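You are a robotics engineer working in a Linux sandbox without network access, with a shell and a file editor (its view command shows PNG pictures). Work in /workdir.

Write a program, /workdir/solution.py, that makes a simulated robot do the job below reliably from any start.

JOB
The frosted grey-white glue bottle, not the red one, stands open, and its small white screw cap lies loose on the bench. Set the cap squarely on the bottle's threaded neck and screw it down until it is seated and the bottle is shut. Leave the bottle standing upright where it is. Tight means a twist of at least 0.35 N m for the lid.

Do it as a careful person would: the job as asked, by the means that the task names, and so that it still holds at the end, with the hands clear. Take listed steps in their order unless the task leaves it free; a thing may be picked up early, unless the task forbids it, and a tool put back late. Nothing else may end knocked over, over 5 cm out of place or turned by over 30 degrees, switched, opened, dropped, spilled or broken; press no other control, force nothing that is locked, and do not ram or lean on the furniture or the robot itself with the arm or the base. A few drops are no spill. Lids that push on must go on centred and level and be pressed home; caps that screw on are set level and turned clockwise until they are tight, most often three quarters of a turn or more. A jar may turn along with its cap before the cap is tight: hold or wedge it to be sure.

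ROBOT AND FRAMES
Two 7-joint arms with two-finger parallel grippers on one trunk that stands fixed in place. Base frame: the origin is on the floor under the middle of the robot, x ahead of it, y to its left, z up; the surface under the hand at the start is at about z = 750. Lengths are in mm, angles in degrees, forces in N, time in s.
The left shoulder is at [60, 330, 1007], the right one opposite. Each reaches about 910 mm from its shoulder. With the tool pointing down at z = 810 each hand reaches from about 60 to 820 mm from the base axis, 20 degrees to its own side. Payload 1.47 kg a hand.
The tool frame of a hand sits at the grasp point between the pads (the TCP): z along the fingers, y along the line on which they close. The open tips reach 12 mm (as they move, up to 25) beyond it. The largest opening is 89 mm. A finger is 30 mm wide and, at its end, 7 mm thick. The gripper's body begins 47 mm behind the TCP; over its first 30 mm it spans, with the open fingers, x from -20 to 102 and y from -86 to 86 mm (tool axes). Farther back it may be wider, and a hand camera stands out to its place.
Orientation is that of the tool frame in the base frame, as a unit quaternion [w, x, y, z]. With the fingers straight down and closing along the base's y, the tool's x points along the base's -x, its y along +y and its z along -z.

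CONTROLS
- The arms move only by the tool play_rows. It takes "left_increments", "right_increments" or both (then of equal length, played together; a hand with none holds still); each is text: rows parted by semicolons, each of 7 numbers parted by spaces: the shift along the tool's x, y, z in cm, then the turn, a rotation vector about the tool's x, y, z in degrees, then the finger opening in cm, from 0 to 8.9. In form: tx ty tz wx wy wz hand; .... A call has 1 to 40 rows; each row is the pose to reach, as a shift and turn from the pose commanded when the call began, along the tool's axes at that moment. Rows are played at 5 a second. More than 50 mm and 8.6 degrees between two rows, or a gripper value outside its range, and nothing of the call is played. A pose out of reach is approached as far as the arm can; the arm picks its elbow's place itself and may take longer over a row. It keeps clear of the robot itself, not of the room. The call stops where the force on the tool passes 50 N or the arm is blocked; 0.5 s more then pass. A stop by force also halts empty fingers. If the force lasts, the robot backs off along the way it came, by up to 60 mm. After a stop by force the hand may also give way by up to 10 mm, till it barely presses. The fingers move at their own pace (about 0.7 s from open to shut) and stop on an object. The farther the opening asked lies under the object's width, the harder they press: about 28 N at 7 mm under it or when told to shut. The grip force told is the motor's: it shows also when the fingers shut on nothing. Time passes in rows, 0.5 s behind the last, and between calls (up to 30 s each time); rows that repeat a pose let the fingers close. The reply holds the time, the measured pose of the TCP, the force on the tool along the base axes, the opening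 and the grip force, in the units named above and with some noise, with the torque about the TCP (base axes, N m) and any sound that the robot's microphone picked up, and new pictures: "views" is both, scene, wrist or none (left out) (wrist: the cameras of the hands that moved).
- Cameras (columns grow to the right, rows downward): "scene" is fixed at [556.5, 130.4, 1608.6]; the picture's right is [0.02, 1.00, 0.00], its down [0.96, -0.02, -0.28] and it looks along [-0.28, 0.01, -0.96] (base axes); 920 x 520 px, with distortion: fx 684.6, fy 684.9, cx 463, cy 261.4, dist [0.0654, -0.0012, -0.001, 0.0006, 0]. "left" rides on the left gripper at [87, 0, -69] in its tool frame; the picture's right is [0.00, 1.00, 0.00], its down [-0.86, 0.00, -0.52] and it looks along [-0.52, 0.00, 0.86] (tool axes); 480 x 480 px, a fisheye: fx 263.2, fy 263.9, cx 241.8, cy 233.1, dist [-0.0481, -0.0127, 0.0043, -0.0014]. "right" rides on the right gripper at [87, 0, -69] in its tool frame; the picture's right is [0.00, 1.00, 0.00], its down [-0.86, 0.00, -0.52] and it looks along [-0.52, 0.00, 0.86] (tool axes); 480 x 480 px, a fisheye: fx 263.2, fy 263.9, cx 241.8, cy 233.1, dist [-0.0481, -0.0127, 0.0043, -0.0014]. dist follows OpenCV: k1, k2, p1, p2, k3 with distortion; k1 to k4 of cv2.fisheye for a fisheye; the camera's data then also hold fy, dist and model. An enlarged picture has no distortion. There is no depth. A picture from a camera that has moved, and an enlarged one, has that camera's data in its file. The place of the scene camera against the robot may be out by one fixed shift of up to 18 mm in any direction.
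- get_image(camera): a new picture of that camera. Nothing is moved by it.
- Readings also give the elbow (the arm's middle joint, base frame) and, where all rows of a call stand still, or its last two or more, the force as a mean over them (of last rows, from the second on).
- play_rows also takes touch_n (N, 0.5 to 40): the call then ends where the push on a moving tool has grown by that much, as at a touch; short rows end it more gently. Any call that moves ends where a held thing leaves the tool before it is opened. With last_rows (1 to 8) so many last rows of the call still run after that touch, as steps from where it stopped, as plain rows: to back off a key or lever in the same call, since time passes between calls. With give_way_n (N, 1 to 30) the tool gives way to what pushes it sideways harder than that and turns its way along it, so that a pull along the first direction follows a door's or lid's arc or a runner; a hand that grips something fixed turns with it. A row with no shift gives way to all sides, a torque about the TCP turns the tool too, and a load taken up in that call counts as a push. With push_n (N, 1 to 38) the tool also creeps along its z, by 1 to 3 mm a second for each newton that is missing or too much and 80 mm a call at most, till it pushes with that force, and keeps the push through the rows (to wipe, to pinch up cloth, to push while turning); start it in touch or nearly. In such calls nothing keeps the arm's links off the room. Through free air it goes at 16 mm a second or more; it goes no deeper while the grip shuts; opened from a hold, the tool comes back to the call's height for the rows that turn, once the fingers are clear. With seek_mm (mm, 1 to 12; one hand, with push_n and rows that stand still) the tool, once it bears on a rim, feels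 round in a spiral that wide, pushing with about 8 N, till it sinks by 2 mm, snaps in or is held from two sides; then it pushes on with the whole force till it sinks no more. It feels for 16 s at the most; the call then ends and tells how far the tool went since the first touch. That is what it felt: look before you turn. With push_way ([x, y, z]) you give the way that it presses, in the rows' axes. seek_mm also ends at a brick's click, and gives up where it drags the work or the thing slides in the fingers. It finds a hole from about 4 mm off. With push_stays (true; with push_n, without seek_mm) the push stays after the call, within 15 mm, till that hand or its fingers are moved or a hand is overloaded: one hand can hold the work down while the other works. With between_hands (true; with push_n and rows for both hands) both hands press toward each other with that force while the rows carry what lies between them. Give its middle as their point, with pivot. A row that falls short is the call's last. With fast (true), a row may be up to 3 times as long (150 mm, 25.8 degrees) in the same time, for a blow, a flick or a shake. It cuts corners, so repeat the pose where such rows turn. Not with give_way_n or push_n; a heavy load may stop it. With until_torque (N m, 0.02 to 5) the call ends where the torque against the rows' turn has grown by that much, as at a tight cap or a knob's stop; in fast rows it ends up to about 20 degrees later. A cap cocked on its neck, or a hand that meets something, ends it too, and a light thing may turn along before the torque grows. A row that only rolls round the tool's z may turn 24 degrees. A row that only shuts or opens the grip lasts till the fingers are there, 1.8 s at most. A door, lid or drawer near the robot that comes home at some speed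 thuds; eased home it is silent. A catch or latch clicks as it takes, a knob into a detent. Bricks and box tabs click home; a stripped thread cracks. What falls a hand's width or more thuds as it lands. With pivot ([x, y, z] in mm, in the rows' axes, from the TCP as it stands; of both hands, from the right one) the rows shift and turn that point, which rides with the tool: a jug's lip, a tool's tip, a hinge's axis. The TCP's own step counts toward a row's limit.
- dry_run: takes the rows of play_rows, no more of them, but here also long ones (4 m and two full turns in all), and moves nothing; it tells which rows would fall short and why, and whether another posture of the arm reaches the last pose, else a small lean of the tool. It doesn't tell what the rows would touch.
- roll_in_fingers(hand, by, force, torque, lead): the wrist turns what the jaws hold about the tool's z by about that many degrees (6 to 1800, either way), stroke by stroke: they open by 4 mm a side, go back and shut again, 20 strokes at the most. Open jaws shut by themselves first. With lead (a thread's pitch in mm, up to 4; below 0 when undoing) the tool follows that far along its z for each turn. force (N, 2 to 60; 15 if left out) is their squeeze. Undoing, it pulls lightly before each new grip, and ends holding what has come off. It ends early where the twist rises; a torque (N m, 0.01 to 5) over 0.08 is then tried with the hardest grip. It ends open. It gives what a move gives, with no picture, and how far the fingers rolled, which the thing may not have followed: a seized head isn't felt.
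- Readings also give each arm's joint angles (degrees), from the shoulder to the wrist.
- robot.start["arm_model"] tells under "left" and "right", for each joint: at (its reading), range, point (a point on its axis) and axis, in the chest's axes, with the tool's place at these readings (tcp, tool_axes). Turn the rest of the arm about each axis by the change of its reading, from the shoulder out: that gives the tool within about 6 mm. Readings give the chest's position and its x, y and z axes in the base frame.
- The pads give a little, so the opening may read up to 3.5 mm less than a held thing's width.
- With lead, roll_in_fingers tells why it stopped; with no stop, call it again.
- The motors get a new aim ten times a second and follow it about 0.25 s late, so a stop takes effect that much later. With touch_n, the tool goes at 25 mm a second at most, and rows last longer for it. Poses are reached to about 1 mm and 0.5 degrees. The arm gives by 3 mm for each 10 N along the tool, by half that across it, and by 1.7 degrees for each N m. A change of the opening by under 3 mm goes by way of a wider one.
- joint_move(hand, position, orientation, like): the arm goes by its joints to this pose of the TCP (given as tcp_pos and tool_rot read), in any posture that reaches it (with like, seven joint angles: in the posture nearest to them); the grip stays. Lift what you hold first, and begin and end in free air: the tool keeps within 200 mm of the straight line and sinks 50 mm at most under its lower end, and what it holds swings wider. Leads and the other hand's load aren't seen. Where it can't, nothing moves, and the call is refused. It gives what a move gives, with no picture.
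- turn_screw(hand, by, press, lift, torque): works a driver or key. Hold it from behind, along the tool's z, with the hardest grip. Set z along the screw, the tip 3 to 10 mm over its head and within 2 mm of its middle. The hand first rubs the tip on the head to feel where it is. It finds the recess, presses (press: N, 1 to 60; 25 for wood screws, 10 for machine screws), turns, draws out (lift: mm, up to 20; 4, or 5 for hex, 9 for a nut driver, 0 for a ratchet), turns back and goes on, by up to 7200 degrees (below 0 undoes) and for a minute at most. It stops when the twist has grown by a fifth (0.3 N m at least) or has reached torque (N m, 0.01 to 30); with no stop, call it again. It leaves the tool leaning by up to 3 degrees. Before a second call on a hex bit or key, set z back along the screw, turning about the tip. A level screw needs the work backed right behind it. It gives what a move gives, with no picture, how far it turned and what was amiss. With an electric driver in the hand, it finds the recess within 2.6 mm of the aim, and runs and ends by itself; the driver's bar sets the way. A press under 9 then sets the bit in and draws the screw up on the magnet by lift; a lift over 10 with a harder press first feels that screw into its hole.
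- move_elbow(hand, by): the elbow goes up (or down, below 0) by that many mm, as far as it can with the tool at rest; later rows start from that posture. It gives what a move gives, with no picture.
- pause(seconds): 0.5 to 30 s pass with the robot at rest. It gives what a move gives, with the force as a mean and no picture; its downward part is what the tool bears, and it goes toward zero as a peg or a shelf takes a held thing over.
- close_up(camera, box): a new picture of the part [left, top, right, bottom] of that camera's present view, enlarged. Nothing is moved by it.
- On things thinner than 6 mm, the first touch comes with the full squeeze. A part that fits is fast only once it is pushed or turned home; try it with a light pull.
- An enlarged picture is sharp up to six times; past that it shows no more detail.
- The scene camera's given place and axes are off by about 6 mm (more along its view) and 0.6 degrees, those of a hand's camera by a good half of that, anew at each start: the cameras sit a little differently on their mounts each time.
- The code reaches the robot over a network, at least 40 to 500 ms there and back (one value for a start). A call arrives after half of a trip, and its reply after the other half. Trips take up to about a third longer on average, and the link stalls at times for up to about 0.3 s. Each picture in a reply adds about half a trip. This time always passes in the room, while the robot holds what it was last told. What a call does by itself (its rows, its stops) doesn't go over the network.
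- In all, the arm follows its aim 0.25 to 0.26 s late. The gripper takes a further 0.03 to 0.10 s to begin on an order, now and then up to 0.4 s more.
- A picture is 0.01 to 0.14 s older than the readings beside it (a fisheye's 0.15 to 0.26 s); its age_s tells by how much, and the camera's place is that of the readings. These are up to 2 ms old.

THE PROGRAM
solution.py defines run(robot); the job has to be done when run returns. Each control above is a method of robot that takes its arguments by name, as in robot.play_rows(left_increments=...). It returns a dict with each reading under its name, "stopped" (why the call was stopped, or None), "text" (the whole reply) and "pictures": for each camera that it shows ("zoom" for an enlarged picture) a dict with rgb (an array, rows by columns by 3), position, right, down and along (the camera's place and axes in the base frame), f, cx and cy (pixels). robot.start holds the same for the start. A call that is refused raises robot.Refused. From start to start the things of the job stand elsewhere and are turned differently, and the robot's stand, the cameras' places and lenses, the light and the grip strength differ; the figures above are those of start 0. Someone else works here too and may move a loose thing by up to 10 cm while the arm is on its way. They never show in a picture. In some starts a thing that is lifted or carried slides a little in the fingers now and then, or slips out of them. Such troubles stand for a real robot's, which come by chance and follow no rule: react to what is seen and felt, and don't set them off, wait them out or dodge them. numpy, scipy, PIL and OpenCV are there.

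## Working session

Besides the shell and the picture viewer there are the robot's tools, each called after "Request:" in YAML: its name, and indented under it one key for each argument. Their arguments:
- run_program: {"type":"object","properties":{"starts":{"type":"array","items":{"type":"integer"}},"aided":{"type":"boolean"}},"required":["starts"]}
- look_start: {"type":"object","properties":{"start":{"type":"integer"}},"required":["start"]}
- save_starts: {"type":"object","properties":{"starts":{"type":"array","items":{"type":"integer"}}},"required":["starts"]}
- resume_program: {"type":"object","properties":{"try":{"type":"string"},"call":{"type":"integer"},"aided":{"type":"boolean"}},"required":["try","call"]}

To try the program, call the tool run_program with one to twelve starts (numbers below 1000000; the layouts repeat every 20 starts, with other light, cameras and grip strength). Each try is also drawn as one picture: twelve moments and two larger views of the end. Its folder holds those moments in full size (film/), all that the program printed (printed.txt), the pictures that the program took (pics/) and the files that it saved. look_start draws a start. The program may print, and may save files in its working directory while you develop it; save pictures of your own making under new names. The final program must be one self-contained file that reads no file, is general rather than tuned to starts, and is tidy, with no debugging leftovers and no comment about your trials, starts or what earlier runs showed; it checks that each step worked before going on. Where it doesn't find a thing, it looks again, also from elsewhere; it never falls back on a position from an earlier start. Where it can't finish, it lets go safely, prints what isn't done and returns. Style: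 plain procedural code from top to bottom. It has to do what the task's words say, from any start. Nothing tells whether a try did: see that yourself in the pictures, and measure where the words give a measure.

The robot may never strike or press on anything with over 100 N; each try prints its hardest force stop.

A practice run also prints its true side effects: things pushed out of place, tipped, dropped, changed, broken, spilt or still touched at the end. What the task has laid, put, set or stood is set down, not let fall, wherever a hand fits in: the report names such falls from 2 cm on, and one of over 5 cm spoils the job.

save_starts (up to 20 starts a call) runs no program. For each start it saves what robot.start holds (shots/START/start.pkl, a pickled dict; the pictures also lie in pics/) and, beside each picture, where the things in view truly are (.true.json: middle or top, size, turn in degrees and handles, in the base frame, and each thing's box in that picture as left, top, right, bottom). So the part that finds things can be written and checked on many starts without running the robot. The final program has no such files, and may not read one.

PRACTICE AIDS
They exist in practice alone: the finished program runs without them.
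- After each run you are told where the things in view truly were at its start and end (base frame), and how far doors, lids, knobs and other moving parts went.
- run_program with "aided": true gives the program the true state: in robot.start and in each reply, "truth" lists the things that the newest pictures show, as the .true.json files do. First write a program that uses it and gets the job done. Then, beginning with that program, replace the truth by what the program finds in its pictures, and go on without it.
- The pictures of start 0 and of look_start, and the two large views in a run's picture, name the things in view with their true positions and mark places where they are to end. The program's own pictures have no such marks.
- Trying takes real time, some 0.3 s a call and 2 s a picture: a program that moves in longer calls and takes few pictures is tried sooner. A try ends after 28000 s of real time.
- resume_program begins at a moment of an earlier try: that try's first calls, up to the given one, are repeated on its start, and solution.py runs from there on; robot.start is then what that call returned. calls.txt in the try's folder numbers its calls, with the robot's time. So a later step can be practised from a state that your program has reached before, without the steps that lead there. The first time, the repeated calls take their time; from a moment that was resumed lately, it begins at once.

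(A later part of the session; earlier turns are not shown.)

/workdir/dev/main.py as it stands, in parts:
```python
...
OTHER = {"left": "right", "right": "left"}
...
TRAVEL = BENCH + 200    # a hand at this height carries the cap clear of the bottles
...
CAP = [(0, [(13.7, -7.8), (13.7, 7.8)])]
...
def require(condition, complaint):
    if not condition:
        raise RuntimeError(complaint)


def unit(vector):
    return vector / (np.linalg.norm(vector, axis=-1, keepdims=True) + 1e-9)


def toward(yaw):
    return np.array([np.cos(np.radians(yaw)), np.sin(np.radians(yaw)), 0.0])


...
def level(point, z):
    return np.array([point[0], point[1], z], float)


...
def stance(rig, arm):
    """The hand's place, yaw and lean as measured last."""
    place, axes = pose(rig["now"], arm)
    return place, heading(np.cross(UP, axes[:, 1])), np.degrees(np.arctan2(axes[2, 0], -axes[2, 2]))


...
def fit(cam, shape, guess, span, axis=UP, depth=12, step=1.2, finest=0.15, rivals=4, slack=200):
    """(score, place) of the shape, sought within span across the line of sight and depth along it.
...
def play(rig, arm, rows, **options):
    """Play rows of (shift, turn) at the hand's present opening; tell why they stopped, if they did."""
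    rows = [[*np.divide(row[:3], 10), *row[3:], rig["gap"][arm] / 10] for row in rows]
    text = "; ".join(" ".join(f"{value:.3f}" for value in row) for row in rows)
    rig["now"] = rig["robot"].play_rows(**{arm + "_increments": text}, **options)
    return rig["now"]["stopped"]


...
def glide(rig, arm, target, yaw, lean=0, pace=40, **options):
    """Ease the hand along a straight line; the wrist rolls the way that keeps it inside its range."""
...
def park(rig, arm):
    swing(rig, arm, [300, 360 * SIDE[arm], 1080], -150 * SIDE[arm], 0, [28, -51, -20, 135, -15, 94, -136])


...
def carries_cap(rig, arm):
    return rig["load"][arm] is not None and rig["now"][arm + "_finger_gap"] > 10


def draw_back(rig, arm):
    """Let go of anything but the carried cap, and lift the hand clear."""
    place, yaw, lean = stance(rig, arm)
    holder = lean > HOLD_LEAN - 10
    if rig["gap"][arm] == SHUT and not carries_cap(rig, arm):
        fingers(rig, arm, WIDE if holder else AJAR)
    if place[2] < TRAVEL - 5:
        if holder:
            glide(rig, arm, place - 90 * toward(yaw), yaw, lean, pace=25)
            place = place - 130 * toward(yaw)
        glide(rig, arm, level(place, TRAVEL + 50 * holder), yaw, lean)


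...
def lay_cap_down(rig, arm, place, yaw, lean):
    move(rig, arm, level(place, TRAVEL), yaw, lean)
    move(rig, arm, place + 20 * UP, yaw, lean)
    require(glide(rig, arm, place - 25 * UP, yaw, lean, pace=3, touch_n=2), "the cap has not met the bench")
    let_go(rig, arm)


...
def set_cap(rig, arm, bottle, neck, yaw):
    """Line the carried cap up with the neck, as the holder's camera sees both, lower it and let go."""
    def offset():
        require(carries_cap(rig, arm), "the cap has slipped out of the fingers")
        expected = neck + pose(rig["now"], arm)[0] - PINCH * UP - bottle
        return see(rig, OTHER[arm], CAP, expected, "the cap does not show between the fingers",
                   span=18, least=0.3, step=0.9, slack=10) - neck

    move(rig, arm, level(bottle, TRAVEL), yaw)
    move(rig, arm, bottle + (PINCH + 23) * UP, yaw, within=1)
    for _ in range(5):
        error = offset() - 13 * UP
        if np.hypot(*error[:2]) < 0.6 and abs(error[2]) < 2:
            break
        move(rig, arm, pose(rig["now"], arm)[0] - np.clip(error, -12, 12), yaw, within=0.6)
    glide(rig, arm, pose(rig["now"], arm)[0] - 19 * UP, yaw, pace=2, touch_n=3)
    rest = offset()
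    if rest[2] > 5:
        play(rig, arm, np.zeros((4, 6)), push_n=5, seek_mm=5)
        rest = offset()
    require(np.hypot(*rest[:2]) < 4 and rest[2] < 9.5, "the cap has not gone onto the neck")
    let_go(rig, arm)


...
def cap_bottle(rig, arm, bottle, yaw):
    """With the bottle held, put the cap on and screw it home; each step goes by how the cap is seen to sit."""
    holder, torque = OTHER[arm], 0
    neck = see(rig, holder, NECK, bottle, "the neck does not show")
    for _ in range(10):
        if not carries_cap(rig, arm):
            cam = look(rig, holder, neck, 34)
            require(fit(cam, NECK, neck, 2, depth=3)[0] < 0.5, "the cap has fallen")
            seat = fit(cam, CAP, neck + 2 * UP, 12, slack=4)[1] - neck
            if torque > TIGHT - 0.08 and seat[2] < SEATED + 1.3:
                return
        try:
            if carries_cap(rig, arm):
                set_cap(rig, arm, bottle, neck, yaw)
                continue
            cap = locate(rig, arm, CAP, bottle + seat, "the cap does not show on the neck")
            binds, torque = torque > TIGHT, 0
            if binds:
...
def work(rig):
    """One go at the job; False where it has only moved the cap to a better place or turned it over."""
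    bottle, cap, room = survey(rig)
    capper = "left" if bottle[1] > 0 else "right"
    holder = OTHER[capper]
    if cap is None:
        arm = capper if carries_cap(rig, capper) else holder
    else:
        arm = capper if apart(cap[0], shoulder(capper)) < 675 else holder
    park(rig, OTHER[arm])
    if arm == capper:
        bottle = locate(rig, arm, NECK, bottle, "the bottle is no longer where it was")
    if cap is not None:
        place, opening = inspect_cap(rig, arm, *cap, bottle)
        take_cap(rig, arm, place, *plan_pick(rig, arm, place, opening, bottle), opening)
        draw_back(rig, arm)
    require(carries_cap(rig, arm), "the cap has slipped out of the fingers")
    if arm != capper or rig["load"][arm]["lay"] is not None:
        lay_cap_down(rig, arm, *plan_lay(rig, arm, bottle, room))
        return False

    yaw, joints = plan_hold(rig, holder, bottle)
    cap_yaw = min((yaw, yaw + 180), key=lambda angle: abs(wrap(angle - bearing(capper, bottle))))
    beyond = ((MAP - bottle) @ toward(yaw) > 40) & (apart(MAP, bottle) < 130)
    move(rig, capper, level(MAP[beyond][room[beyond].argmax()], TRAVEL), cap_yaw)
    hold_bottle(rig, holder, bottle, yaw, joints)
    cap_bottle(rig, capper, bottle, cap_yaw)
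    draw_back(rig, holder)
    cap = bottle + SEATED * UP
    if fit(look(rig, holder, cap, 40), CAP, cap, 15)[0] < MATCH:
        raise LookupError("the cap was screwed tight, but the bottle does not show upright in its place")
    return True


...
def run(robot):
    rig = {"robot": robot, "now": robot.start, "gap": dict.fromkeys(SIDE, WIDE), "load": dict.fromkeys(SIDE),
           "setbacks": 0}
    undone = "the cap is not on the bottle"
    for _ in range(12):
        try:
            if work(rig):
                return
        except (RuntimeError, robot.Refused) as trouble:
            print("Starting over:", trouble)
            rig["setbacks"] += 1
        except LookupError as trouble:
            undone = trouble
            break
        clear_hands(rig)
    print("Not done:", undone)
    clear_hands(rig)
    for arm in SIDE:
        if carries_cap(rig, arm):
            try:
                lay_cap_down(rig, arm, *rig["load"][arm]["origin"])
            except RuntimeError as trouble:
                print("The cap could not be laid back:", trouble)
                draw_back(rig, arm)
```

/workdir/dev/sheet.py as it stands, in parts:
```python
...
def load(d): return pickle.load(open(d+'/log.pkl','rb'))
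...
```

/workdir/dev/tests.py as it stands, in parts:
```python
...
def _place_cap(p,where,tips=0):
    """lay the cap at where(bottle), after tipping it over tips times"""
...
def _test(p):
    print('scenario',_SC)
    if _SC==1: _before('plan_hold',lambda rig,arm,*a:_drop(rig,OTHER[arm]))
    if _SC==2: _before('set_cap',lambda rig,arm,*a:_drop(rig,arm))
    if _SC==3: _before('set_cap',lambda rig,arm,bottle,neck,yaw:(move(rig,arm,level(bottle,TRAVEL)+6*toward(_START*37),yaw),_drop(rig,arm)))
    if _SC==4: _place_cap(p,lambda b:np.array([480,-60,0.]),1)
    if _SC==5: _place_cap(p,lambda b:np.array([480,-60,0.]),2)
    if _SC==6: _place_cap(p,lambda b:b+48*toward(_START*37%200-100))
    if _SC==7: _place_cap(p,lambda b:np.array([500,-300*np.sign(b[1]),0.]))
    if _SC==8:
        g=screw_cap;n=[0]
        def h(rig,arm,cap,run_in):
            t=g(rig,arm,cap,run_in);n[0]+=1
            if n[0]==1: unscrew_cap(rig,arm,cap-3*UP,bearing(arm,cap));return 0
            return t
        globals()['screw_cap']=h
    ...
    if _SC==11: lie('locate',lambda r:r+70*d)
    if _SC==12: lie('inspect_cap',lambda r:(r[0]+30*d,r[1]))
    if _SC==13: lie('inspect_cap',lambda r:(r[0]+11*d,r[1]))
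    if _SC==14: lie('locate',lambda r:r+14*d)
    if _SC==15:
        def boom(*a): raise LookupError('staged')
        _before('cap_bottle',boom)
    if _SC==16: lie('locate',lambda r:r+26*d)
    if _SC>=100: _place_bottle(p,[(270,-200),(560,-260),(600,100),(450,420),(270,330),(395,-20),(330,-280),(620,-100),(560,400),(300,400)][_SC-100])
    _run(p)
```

View /workdir/pics/a.png

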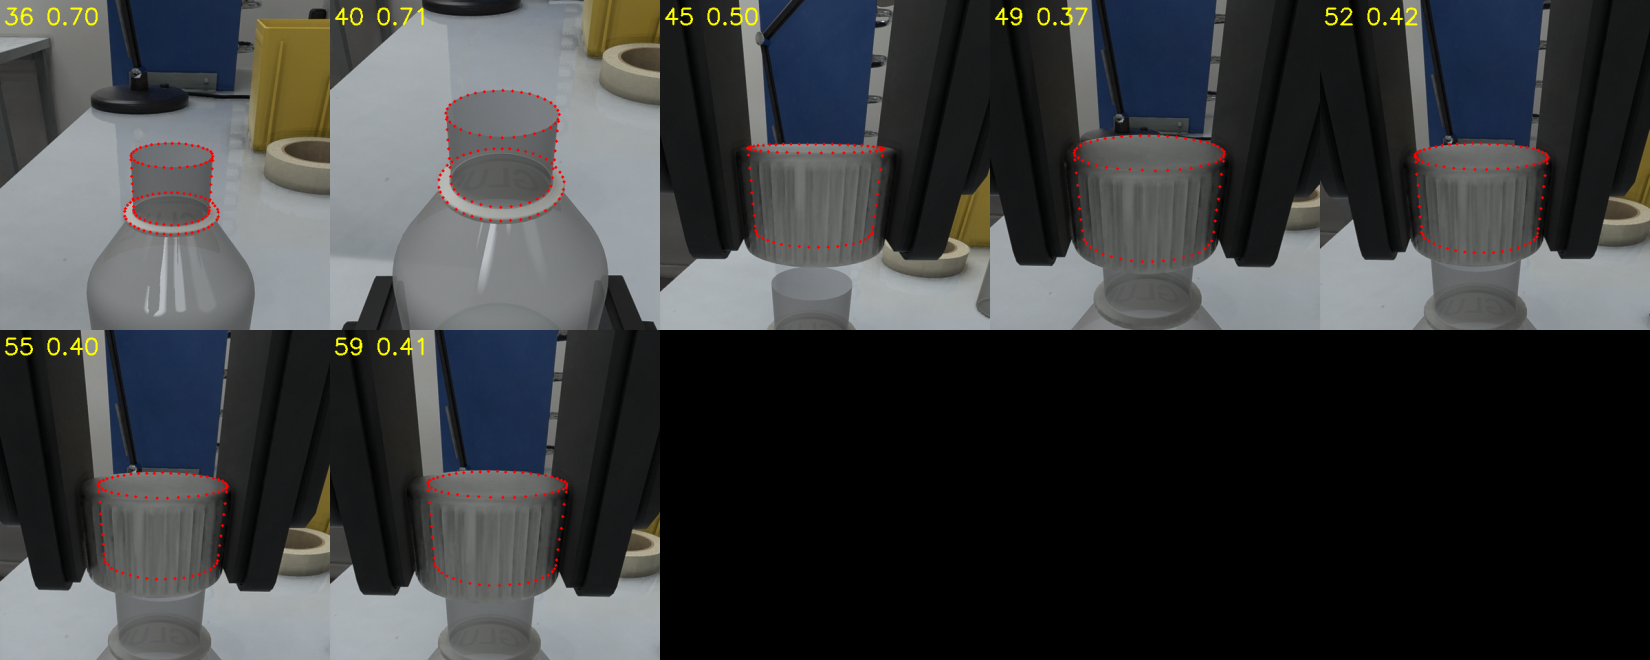

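```bash
cd /workdir/dev; cat > off7.py <<'E'
import pickle,time,sys
from main import *
C=pickle.load(open('/tmp/C.pkl','rb'))
k=eval(sys.argv[1])
for err in (2.5,14):
    bad=0;n=0;t0=time.time();rng=np.random.default_rng(1);S=[];B=[]
    for e in C:
        if e['ref'][1][2]-e['neck'][2]<5: continue
        w=unit(level(e['neck']-e['cam']['position'],0))
        for j in range(2):
            g=e['ref'][1]+rng.uniform(-1,1,3)*[2,2,11]+w*err*(1 if j else -1)
            s,p=fit(e['cam'],CAP,g,18,**k);n+=1
            if np.linalg.norm(p-e['ref'][1])>3.2: B.append((round(float(s),2),(p-e['ref'][1]).round().astype(int).tolist()))
            else: S.append(s)
    print(k,err,len(B),n,round((time.time()-t0)/n,2),np.sort(S)[:4].round(2),B[:8])
E
(python3 off7.py "dict(step=0.9,depth=20,slack=16)"; python3 off7.py "dict(step=0.9,depth=20,slack=25)") & (python3 off7.py "dict(step=0.9,depth=20,slack=16,rivals=8)"; python3 off7.py "dict(step=0.9,slack=10)"); wait
```

```text
{'step': 0.9, 'depth': 20, 'slack': 16} 2.5 2 142 0.66 [0.38 0.39 0.4  0.41] [(0.49, [1, -3, 1]), (0.44, [5, 2, 16])]
{'step': 0.9, 'depth': 20, 'slack': 16} 14 7 142 0.66 [0.32 0.35 0.36 0.37] [(0.57, [-8, 15, 14]), (0.58, [-4, 22, 0]), (0.43, [0, 4, -1]), (0.43, [8, 7, 17]), (0.56, [-7, -14, 15]), (0.44, [-6, -14, 13]), (0.54, [-3, 11, 0])]
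{'step': 0.9, 'depth': 20, 'slack': 16, 'rivals': 8} 2.5 3 142 0.73 [0.39 0.4  0.41 0.43] [(0.49, [1, -3, 1]), (0.44, [5, 2, 16]), (0.51, [-7, -15, 15])]
{'step': 0.9, 'depth': 20, 'slack': 16, 'rivals': 8} 14 8 142 0.74 [0.32 0.35 0.36 0.37] [(0.57, [-8, 15, 14]), (0.45, [-1, -3, 0]), (0.58, [-4, 22, 0]), (0.43, [0, 4, -1]), (0.43, [8, 7, 17]), (0.56, [-7, -14, 15]), (0.44, [-6, -14, 13]), (0.54, [-3, 11, 0])]
{'step': 0.9, 'slack': 10} 2.5 1 142 0.44 [0.35 0.37 0.4  0.41] [(0.44, [5, 2, 16])]
{'step': 0.9, 'slack': 10} 14 64 142 0.44 [0.29 0.3  0.3  0.3 ] [(0.43, [0, 6, 0]), (0.32, [-1, 15, -11]), (0.34, [-2, -11, 4]), (0.32, [-1, 7, -1]), (0.35, [0, 5, -1]), (0.43, [12, -14, 5]), (0.36, [-13, 13, 17]), (0.39, [-11, 11, 13])]
{'step': 0.9, 'depth': 20, 'slack': 25} 2.5 4 142 0.67 [0.39 0.4  0.41 0.43] [(0.5, [1, -3, 1]), (0.53, [-8, 15, 14]), (0.5, [-7, -14, 15]), (0.41, [-6, -14, 13])]
{'step': 0.9, 'depth': 20, 'slack': 25} 14 4 142 0.64 [0.39 0.39 0.39 0.42] [(0.57, [-8, 15, 14]), (0.43, [5, 3, 16]), (0.56, [-7, -14, 15]), (0.44, [-6, -14, 13])]
```

```bash
cd /workdir/dev; python3 - <<'E'
s=open('/workdir/dev/main.py').read()
def rep(a,b,n=1):
    global s
    assert s.count(a)==n,(a,s.count(a))
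    s=s.replace(a,b)
rep("span=18, least=0.3, step=0.9, slack=10)","span=18, least=0.3, depth=20, step=0.9, slack=16)")
rep("np.clip(error, -12, 12), yaw, within=0.6)","np.clip(error, -12, 12), yaw, within=0.6, touch_n=4)")
rep('''    rest = offset()
    if rest[2] > 5:
        play(rig, arm, np.zeros((4, 6)), push_n=5, seek_mm=5)
        rest = offset()
    require(np.hypot(*rest[:2]) < 4 and rest[2] < 9.5, "the cap has not gone onto the neck")''','''    rest = offset()
    if rest[2] > 4.5:
        play(rig, arm, np.zeros((4, 6)), push_n=5, seek_mm=5)
        rest = offset()
    require(np.hypot(*rest[:2]) < 5 and rest[2] < 4.5, "the cap has not gone onto the neck")''')
rep("place = place - 130 * toward(yaw)","place = place - 150 * toward(yaw)")
rep('''    for _ in range(10):
        if not carries_cap(rig, arm):
            cam =''','''    for attempt in range(10):
        if carries_cap(rig, arm) and attempt >= 3:
            rig["load"][arm]["lay"] = 0
            raise RuntimeError("the cap needs a fresh grip")
        if not carries_cap(rig, arm):
            cam =''')
rep('''    if not carries_cap(rig, arm):
        raise LookupError("the cap is on the neck, but not screwed down tight")
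    rig["load"][arm]["lay"] = 0
    raise RuntimeError("the cap needs a fresh grip")
''','''    raise LookupError("the cap is not screwed down tight")
''')
rep('''    draw_back(rig, holder)
    cap = bottle''','''    glide(rig, capper, level(bottle, TRAVEL + 70), stance(rig, capper)[1])
    draw_back(rig, holder)
    cap = bottle''')
rep('''            try:
                lay_cap_down(rig, arm, *rig["load"][arm]["origin"])
            except RuntimeError as trouble:''','''            try:
                park(rig, OTHER[arm])
                lay_cap_down(rig, arm, *rig["load"][arm]["origin"])
            except (RuntimeError, robot.Refused) as trouble:''')
open('/workdir/dev/main.py','w').write(s)
t=open('/workdir/dev/tests.py').read()
t=t.replace("if _SC==6: _place_cap(p,lambda b:b+48*toward(_START*37%200-100))","if _SC==6: _place_cap(p,lambda b:b+(48 if _START%1000<100 else 43)*toward(_START*37%200-100))")
t=t.replace("    if _SC>=100:","""    if _SC==17:
        g2=set_cap;n2=[0]
        def h2(rig,arm,bottle,neck,yaw):
            n2[0]+=1
            return g2(rig,arm,bottle,neck+(9*toward(yaw+90) if n2[0]<4 else 0),yaw)
        globals()['set_cap']=h2
    if _SC>=100:""")
open('/workdir/dev/tests.py','w').write(t)
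E
cat main.py wrap.py tests.py > ../solution.py
```

```text
(no output)
```

Request:
run_program:
  starts: [6008,6115,14018,15016,17003,103037]
  aided: true

```text
start 6008: the program ran to its end; ended at 336 s after 137 calls; force stops 0; side effects: none; picture: runs/017_start6008/film.png
truly, at the start (base frame, mm): glue bottle middle [475.0, 172.0, 811.0], turned -53.0 degrees; lid middle [470.0, -70.0, 758.0], turned 90.0 degrees; lid middle [700.0, 150.0, 878.0], turned 46.0 degrees; glue-stained reject hull middle [743.0, -34.0, 767.0], turned 152.0 degrees; glue remover bottle middle [700.0, 150.0, 816.0], turned 46.0 degrees; bag of spare wheels middle [642.0, 282.0, 754.0]; tank hull middle [760.0, 5.0, 759.0], turned 151.0 degrees; frosted plastic cup middle [659.0, 383.0, 793.0], turned 90.0 degrees; domed cream lid middle [716.0, 291.0, 779.0], turned 90.0 degrees; hand cream pot middle [716.0, 291.0, 759.0], turned 90.0 degrees
truly, at the end (base frame, mm): glue bottle middle [475.0, 172.0, 811.0], turned -54.0 degrees; lid middle [475.0, 172.0, 869.0], turned 42.0 degrees; lid middle [700.0, 150.0, 878.0], turned 46.0 degrees; glue remover bottle middle [700.0, 150.0, 816.0], turned 46.0 degrees; bag of spare wheels middle [642.0, 282.0, 754.0]; glue-stained reject hull middle [743.0, -34.0, 767.0], turned 152.0 degrees; tank hull middle [760.0, 5.0, 759.0], turned 151.0 degrees; domed cream lid middle [716.0, 291.0, 779.0], turned 90.0 degrees; frosted plastic cup middle [659.0, 383.0, 793.0], turned 90.0 degrees; hand cream pot middle [716.0, 291.0, 759.0], turned 90.0 degrees; hair tie middle [717.0, 294.0, 752.0]; mud flap middle [738.0, 379.0, 754.0], turned -171.0 degrees; wheel dish middle [793.0, 280.0, 757.0],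 turned 90.0 degrees; mud flap middle [737.0, 380.0, 752.0], turned 122.0 degrees; mud flap middle [747.0, 372.0, 754.0], turned 10.0 degrees; mud flap middle [746.0, 371.0, 752.0], turned -138.0 degrees
truly, parts that move: dial turns from 0 (shut) to 355 (open) degrees: 0 at the start, 0 to 0 on the way, 0 at the end
scenario 6
seek 0 ['0.51']

start 6115: the program ran to its end; ended at 350 s after 144 calls; force stops 0; side effects: none; picture: runs/017_start6115/film.png
truly, at the start (base frame, mm): glue bottle middle [485.0, 96.0, 811.0], turned -141.0 degrees; lid middle [470.0, -70.0, 758.0], turned 90.0 degrees; lid middle [700.0, 150.0, 878.0], turned 46.0 degrees; bag of spare wheels middle [642.0, 282.0, 754.0]; frosted plastic cup middle [659.0, 383.0, 793.0], turned 90.0 degrees
truly, at the end (base frame, mm): glue bottle middle [483.0, 97.0, 811.0], turned -142.0 degrees; lid middle [483.0, 97.0, 869.0], turned 97.0 degrees; lid middle [700.0, 150.0, 878.0], turned 46.0 degrees; glue remover bottle middle [700.0, 150.0, 816.0], turned 46.0 degrees; glue-stained reject hull middle [743.0, -34.0, 767.0], turned 152.0 degrees; tank hull middle [760.0, 5.0, 759.0], turned 151.0 degrees; bag of spare wheels middle [642.0, 282.0, 754.0]; domed cream lid middle [716.0, 291.0, 779.0], turned 90.0 degrees; hand cream pot middle [716.0, 291.0, 759.0], turned 90.0 degrees; hair tie middle [717.0, 294.0, 752.0]; frosted plastic cup middle [659.0, 383.0, 793.0], turned 90.0 degrees; rolled tape stub middle [765.0, 296.0, 754.0], turned 93.0 degrees; taped toothpick middle [801.0, 189.0, 752.0], turned -173.0 degrees; wheel dish middle [793.0, 280.0, 757.0], turned 90.0 degrees; glue needle middle [870.0, 194.0, 788.0], turned 91.0 degrees
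truly, parts that move: dial turns from 0 (shut) to 355 (open) degrees: 0 at the start, 0 to 0 on the way, 0 at the end
scenario 6
seek 0 ['0.60']

start 14018: the program ran to its end; ended at 197 s after 94 calls; force stops 0; side effects: none; picture: runs/017_start14018/film.png
truly, at the start (base frame, mm): glue bottle middle [472.0, 202.0, 811.0], turned -165.0 degrees; lid middle [470.0, -20.0, 758.0], turned 90.0 degrees; lid middle [700.0, 200.0, 878.0], turned 46.0 degrees; glue-stained reject hull middle [743.0, 16.0, 767.0], turned 152.0 degrees; bag of spare wheels middle [642.0, 332.0, 754.0]; glue remover bottle middle [700.0, 200.0, 816.0], turned 46.0 degrees; tank hull middle [760.0, 55.0, 759.0], turned 151.0 degrees; frosted plastic cup middle [659.0, 433.0, 793.0], turned 90.0 degrees
truly, at the end (base frame, mm): glue bottle middle [472.0, 203.0, 811.0], turned -165.0 degrees; lid middle [472.0, 203.0, 869.0], turned 146.0 degrees; lid middle [700.0, 200.0, 878.0], turned 46.0 degrees; glue remover bottle middle [700.0, 200.0, 816.0], turned 46.0 degrees; bag of spare wheels middle [642.0, 332.0, 754.0]; glue-stained reject hull middle [743.0, 16.0, 767.0], turned 152.0 degrees; tank hull middle [760.0, 55.0, 759.0], turned 151.0 degrees; domed cream lid middle [716.0, 341.0, 779.0], turned 90.0 degrees; frosted plastic cup middle [659.0, 433.0, 793.0], turned 90.0 degrees; hand cream pot middle [716.0, 341.0, 759.0], turned 90.0 degrees; hair tie middle [717.0, 344.0, 752.0]; hatch cover middle [717.0, 432.0, 752.0], turned 90.0 degrees; taped toothpick middle [801.0, 239.0, 752.0], turned -173.0 degrees; wheel dish middle [793.0, 330.0, 757.0], turned 90.0 degrees; mud flap middle [738.0, 429.0, 754.0], turned -171.0 degrees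; mud flap middle [737.0, 430.0, 752.0], turned 122.0 degrees
truly, parts that move: dial turns from 0 (shut) to 355 (open) degrees: 0 at the start, 0 to 0 on the way, 0 at the end; drying fan vanes turns from 0 (shut) to 180 (open) degrees: 0 at the start, 0 to 0 on the way, 0 at the end; drying fan speed dial turns from 0 (shut) to 120 (open) degrees: 0 at the start, 0 to 0 on the way, 0 at the end
scenario 14
seek 1 ['0.57']

start 15016: the program ran to its end; ended at 133 s after 51 calls; force stops 0; side effects: none; picture: runs/017_start15016/film.png
truly, at the start (base frame, mm): glue bottle middle [430.0, 201.0, 811.0], turned 168.0 degrees; masking tape middle [645.0, 470.0, 762.0], turned 90.0 degrees; frosted plastic cup middle [709.0, 333.0, 793.0], turned 90.0 degrees; lid middle [520.0, -120.0, 758.0], turned 90.0 degrees; bag of spare wheels middle [692.0, 232.0, 754.0]; reject bin middle [695.0, 620.0, 813.0], turned 90.0 degrees; domed cream lid middle [766.0, 241.0, 779.0], turned 90.0 degrees; lid middle [750.0, 100.0, 878.0], turned 46.0 degrees; mud flap middle [788.0, 329.0, 754.0], turned -171.0 degrees; mud flap middle [790.0, 347.0, 752.0], turned 16.0 degrees; mud flap middle [787.0, 330.0, 752.0], turned 122.0 degrees; hand cream pot middle [766.0, 241.0, 759.0], turned 90.0 degrees; taped flap dish middle [797.0, 344.0, 756.0], turned 90.0 degrees; mud flap middle [797.0, 338.0, 754.0], turned 121.0 degrees; hair tie middle [767.0, 244.0, 752.0]; mud flap middle [797.0, 322.0, 754.0], turned 10.0 degrees
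truly, at the end (base frame, mm): glue bottle middle [430.0, 201.0, 811.0], turned 168.0 degrees; lid middle [519.0, -120.0, 758.0], turned 90.0 degrees; lid middle [750.0, 100.0, 878.0], turned 46.0 degrees; glue-stained reject hull middle [794.0, -84.0, 767.0], turned 152.0 degrees; glue remover bottle middle [750.0, 100.0, 816.0], turned 46.0 degrees; tank hull middle [810.0, -45.0, 759.0], turned 151.0 degrees; bag of spare wheels middle [692.0, 232.0, 754.0]
scenario 15
Not done: staged
seek 0 []

start 17003: the program ran to its end; ended at 445 s after 194 calls; force stops 0; side effects: none; picture: runs/017_start17003/film.png
truly, at the start (base frame, mm): glue bottle middle [441.0, 48.0, 811.0], turned 145.0 degrees; lid middle [470.0, -120.0, 758.0], turned 90.0 degrees; lid middle [700.0, 100.0, 878.0], turned 46.0 degrees; bag of spare wheels middle [642.0, 232.0, 754.0]; frosted plastic cup middle [659.0, 333.0, 793.0], turned 90.0 degrees; glue remover bottle middle [700.0, 100.0, 816.0], turned 46.0 degrees; domed cream lid middle [716.0, 241.0, 779.0], turned 90.0 degrees; hand cream pot middle [716.0, 241.0, 759.0], turned 90.0 degrees; hair tie middle [717.0, 244.0, 752.0]; masking tape middle [595.0, 470.0, 762.0], turned 90.0 degrees
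truly, at the end (base frame, mm): glue bottle middle [441.0, 48.0, 811.0], turned 144.0 degrees; lid middle [441.0, 48.0, 869.0], turned 151.0 degrees; lid middle [700.0, 100.0, 878.0], turned 46.0 degrees; glue remover bottle middle [700.0, 100.0, 816.0], turned 46.0 degrees; bag of spare wheels middle [642.0, 232.0, 754.0]; tank hull middle [760.0, -45.0, 759.0], turned 151.0 degrees; domed cream lid middle [716.0, 241.0, 779.0], turned 90.0 degrees; hand cream pot middle [716.0, 241.0, 759.0], turned 90.0 degrees; frosted plastic cup middle [659.0, 333.0, 793.0], turned 90.0 degrees; hair tie middle [717.0, 244.0, 752.0]
truly, parts that move: drying fan vanes turns from 0 (shut) to 180 (open) degrees: 0 at the start, 0 to 0 on the way, 0 at the end
scenario 17
Trying again: the cap has not gone onto the neck
Trying again: the cap has not gone onto the neck
Trying again: the cap has not gone onto the neck
Starting over: the cap needs a fresh grip
seek 3 ['0.51']

start 103037: the program ran to its end; ended at 250 s after 102 calls; force stops 0; side effects: none; picture: runs/017_start103037/film.png
truly, at the start (base frame, mm): glue bottle middle [472.0, 330.0, 811.0], turned 20.0 degrees; lid middle [520.0, -20.0, 758.0], turned 90.0 degrees; lid middle [750.0, 200.0, 878.0], turned 46.0 degrees; glue remover bottle middle [750.0, 200.0, 816.0], turned 46.0 degrees
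truly, at the end (base frame, mm): glue bottle middle [451.0, 422.0, 811.0], turned 20.0 degrees; lid middle [451.0, 422.0, 869.0], turned -37.0 degrees; lid middle [750.0, 200.0, 878.0], turned 46.0 degrees; bag of spare wheels middle [692.0, 332.0, 754.0]; frosted plastic cup middle [709.0, 433.0, 793.0], turned 90.0 degrees; glue remover bottle middle [750.0, 200.0, 816.0], turned 46.0 degrees; masking tape middle [645.0, 570.0, 762.0], turned 90.0 degrees; hair tie crimp middle [744.0, 345.0, 752.0], turned 87.0 degrees; domed cream lid middle [766.0, 341.0, 779.0], turned 90.0 degrees; hand cream pot middle [766.0, 341.0, 759.0], turned 90.0 degrees; hair tie middle [767.0, 344.0, 752.0]; mud flap middle [788.0, 429.0, 754.0], turned -171.0 degrees; rolled tape stub middle [815.0, 345.0, 754.0], turned 93.0 degrees; mud flap middle [797.0, 421.0, 754.0], turned 10.0 degrees; spare wheel middle [827.0, 305.0, 753.0], turned 90.0 degrees; taped flap dish middle [798.0, 443.0, 756.0], turned 90.0 degrees
truly, parts that move: dial turns from 0 (shut) to 355 (open) degrees: 0 at the start, 0 to 0 on the way, 0 at the end; drying fan vanes turns from 0 (shut) to 180 (open) degrees: 0 at the start, 0 to 0 on the way, 0 at the end
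scenario 103
seek 0 ['0.56']
```

```bash
cd /workdir; cat dev/main.py dev/wrap.py > solution.py
```

```text
(no output)
```

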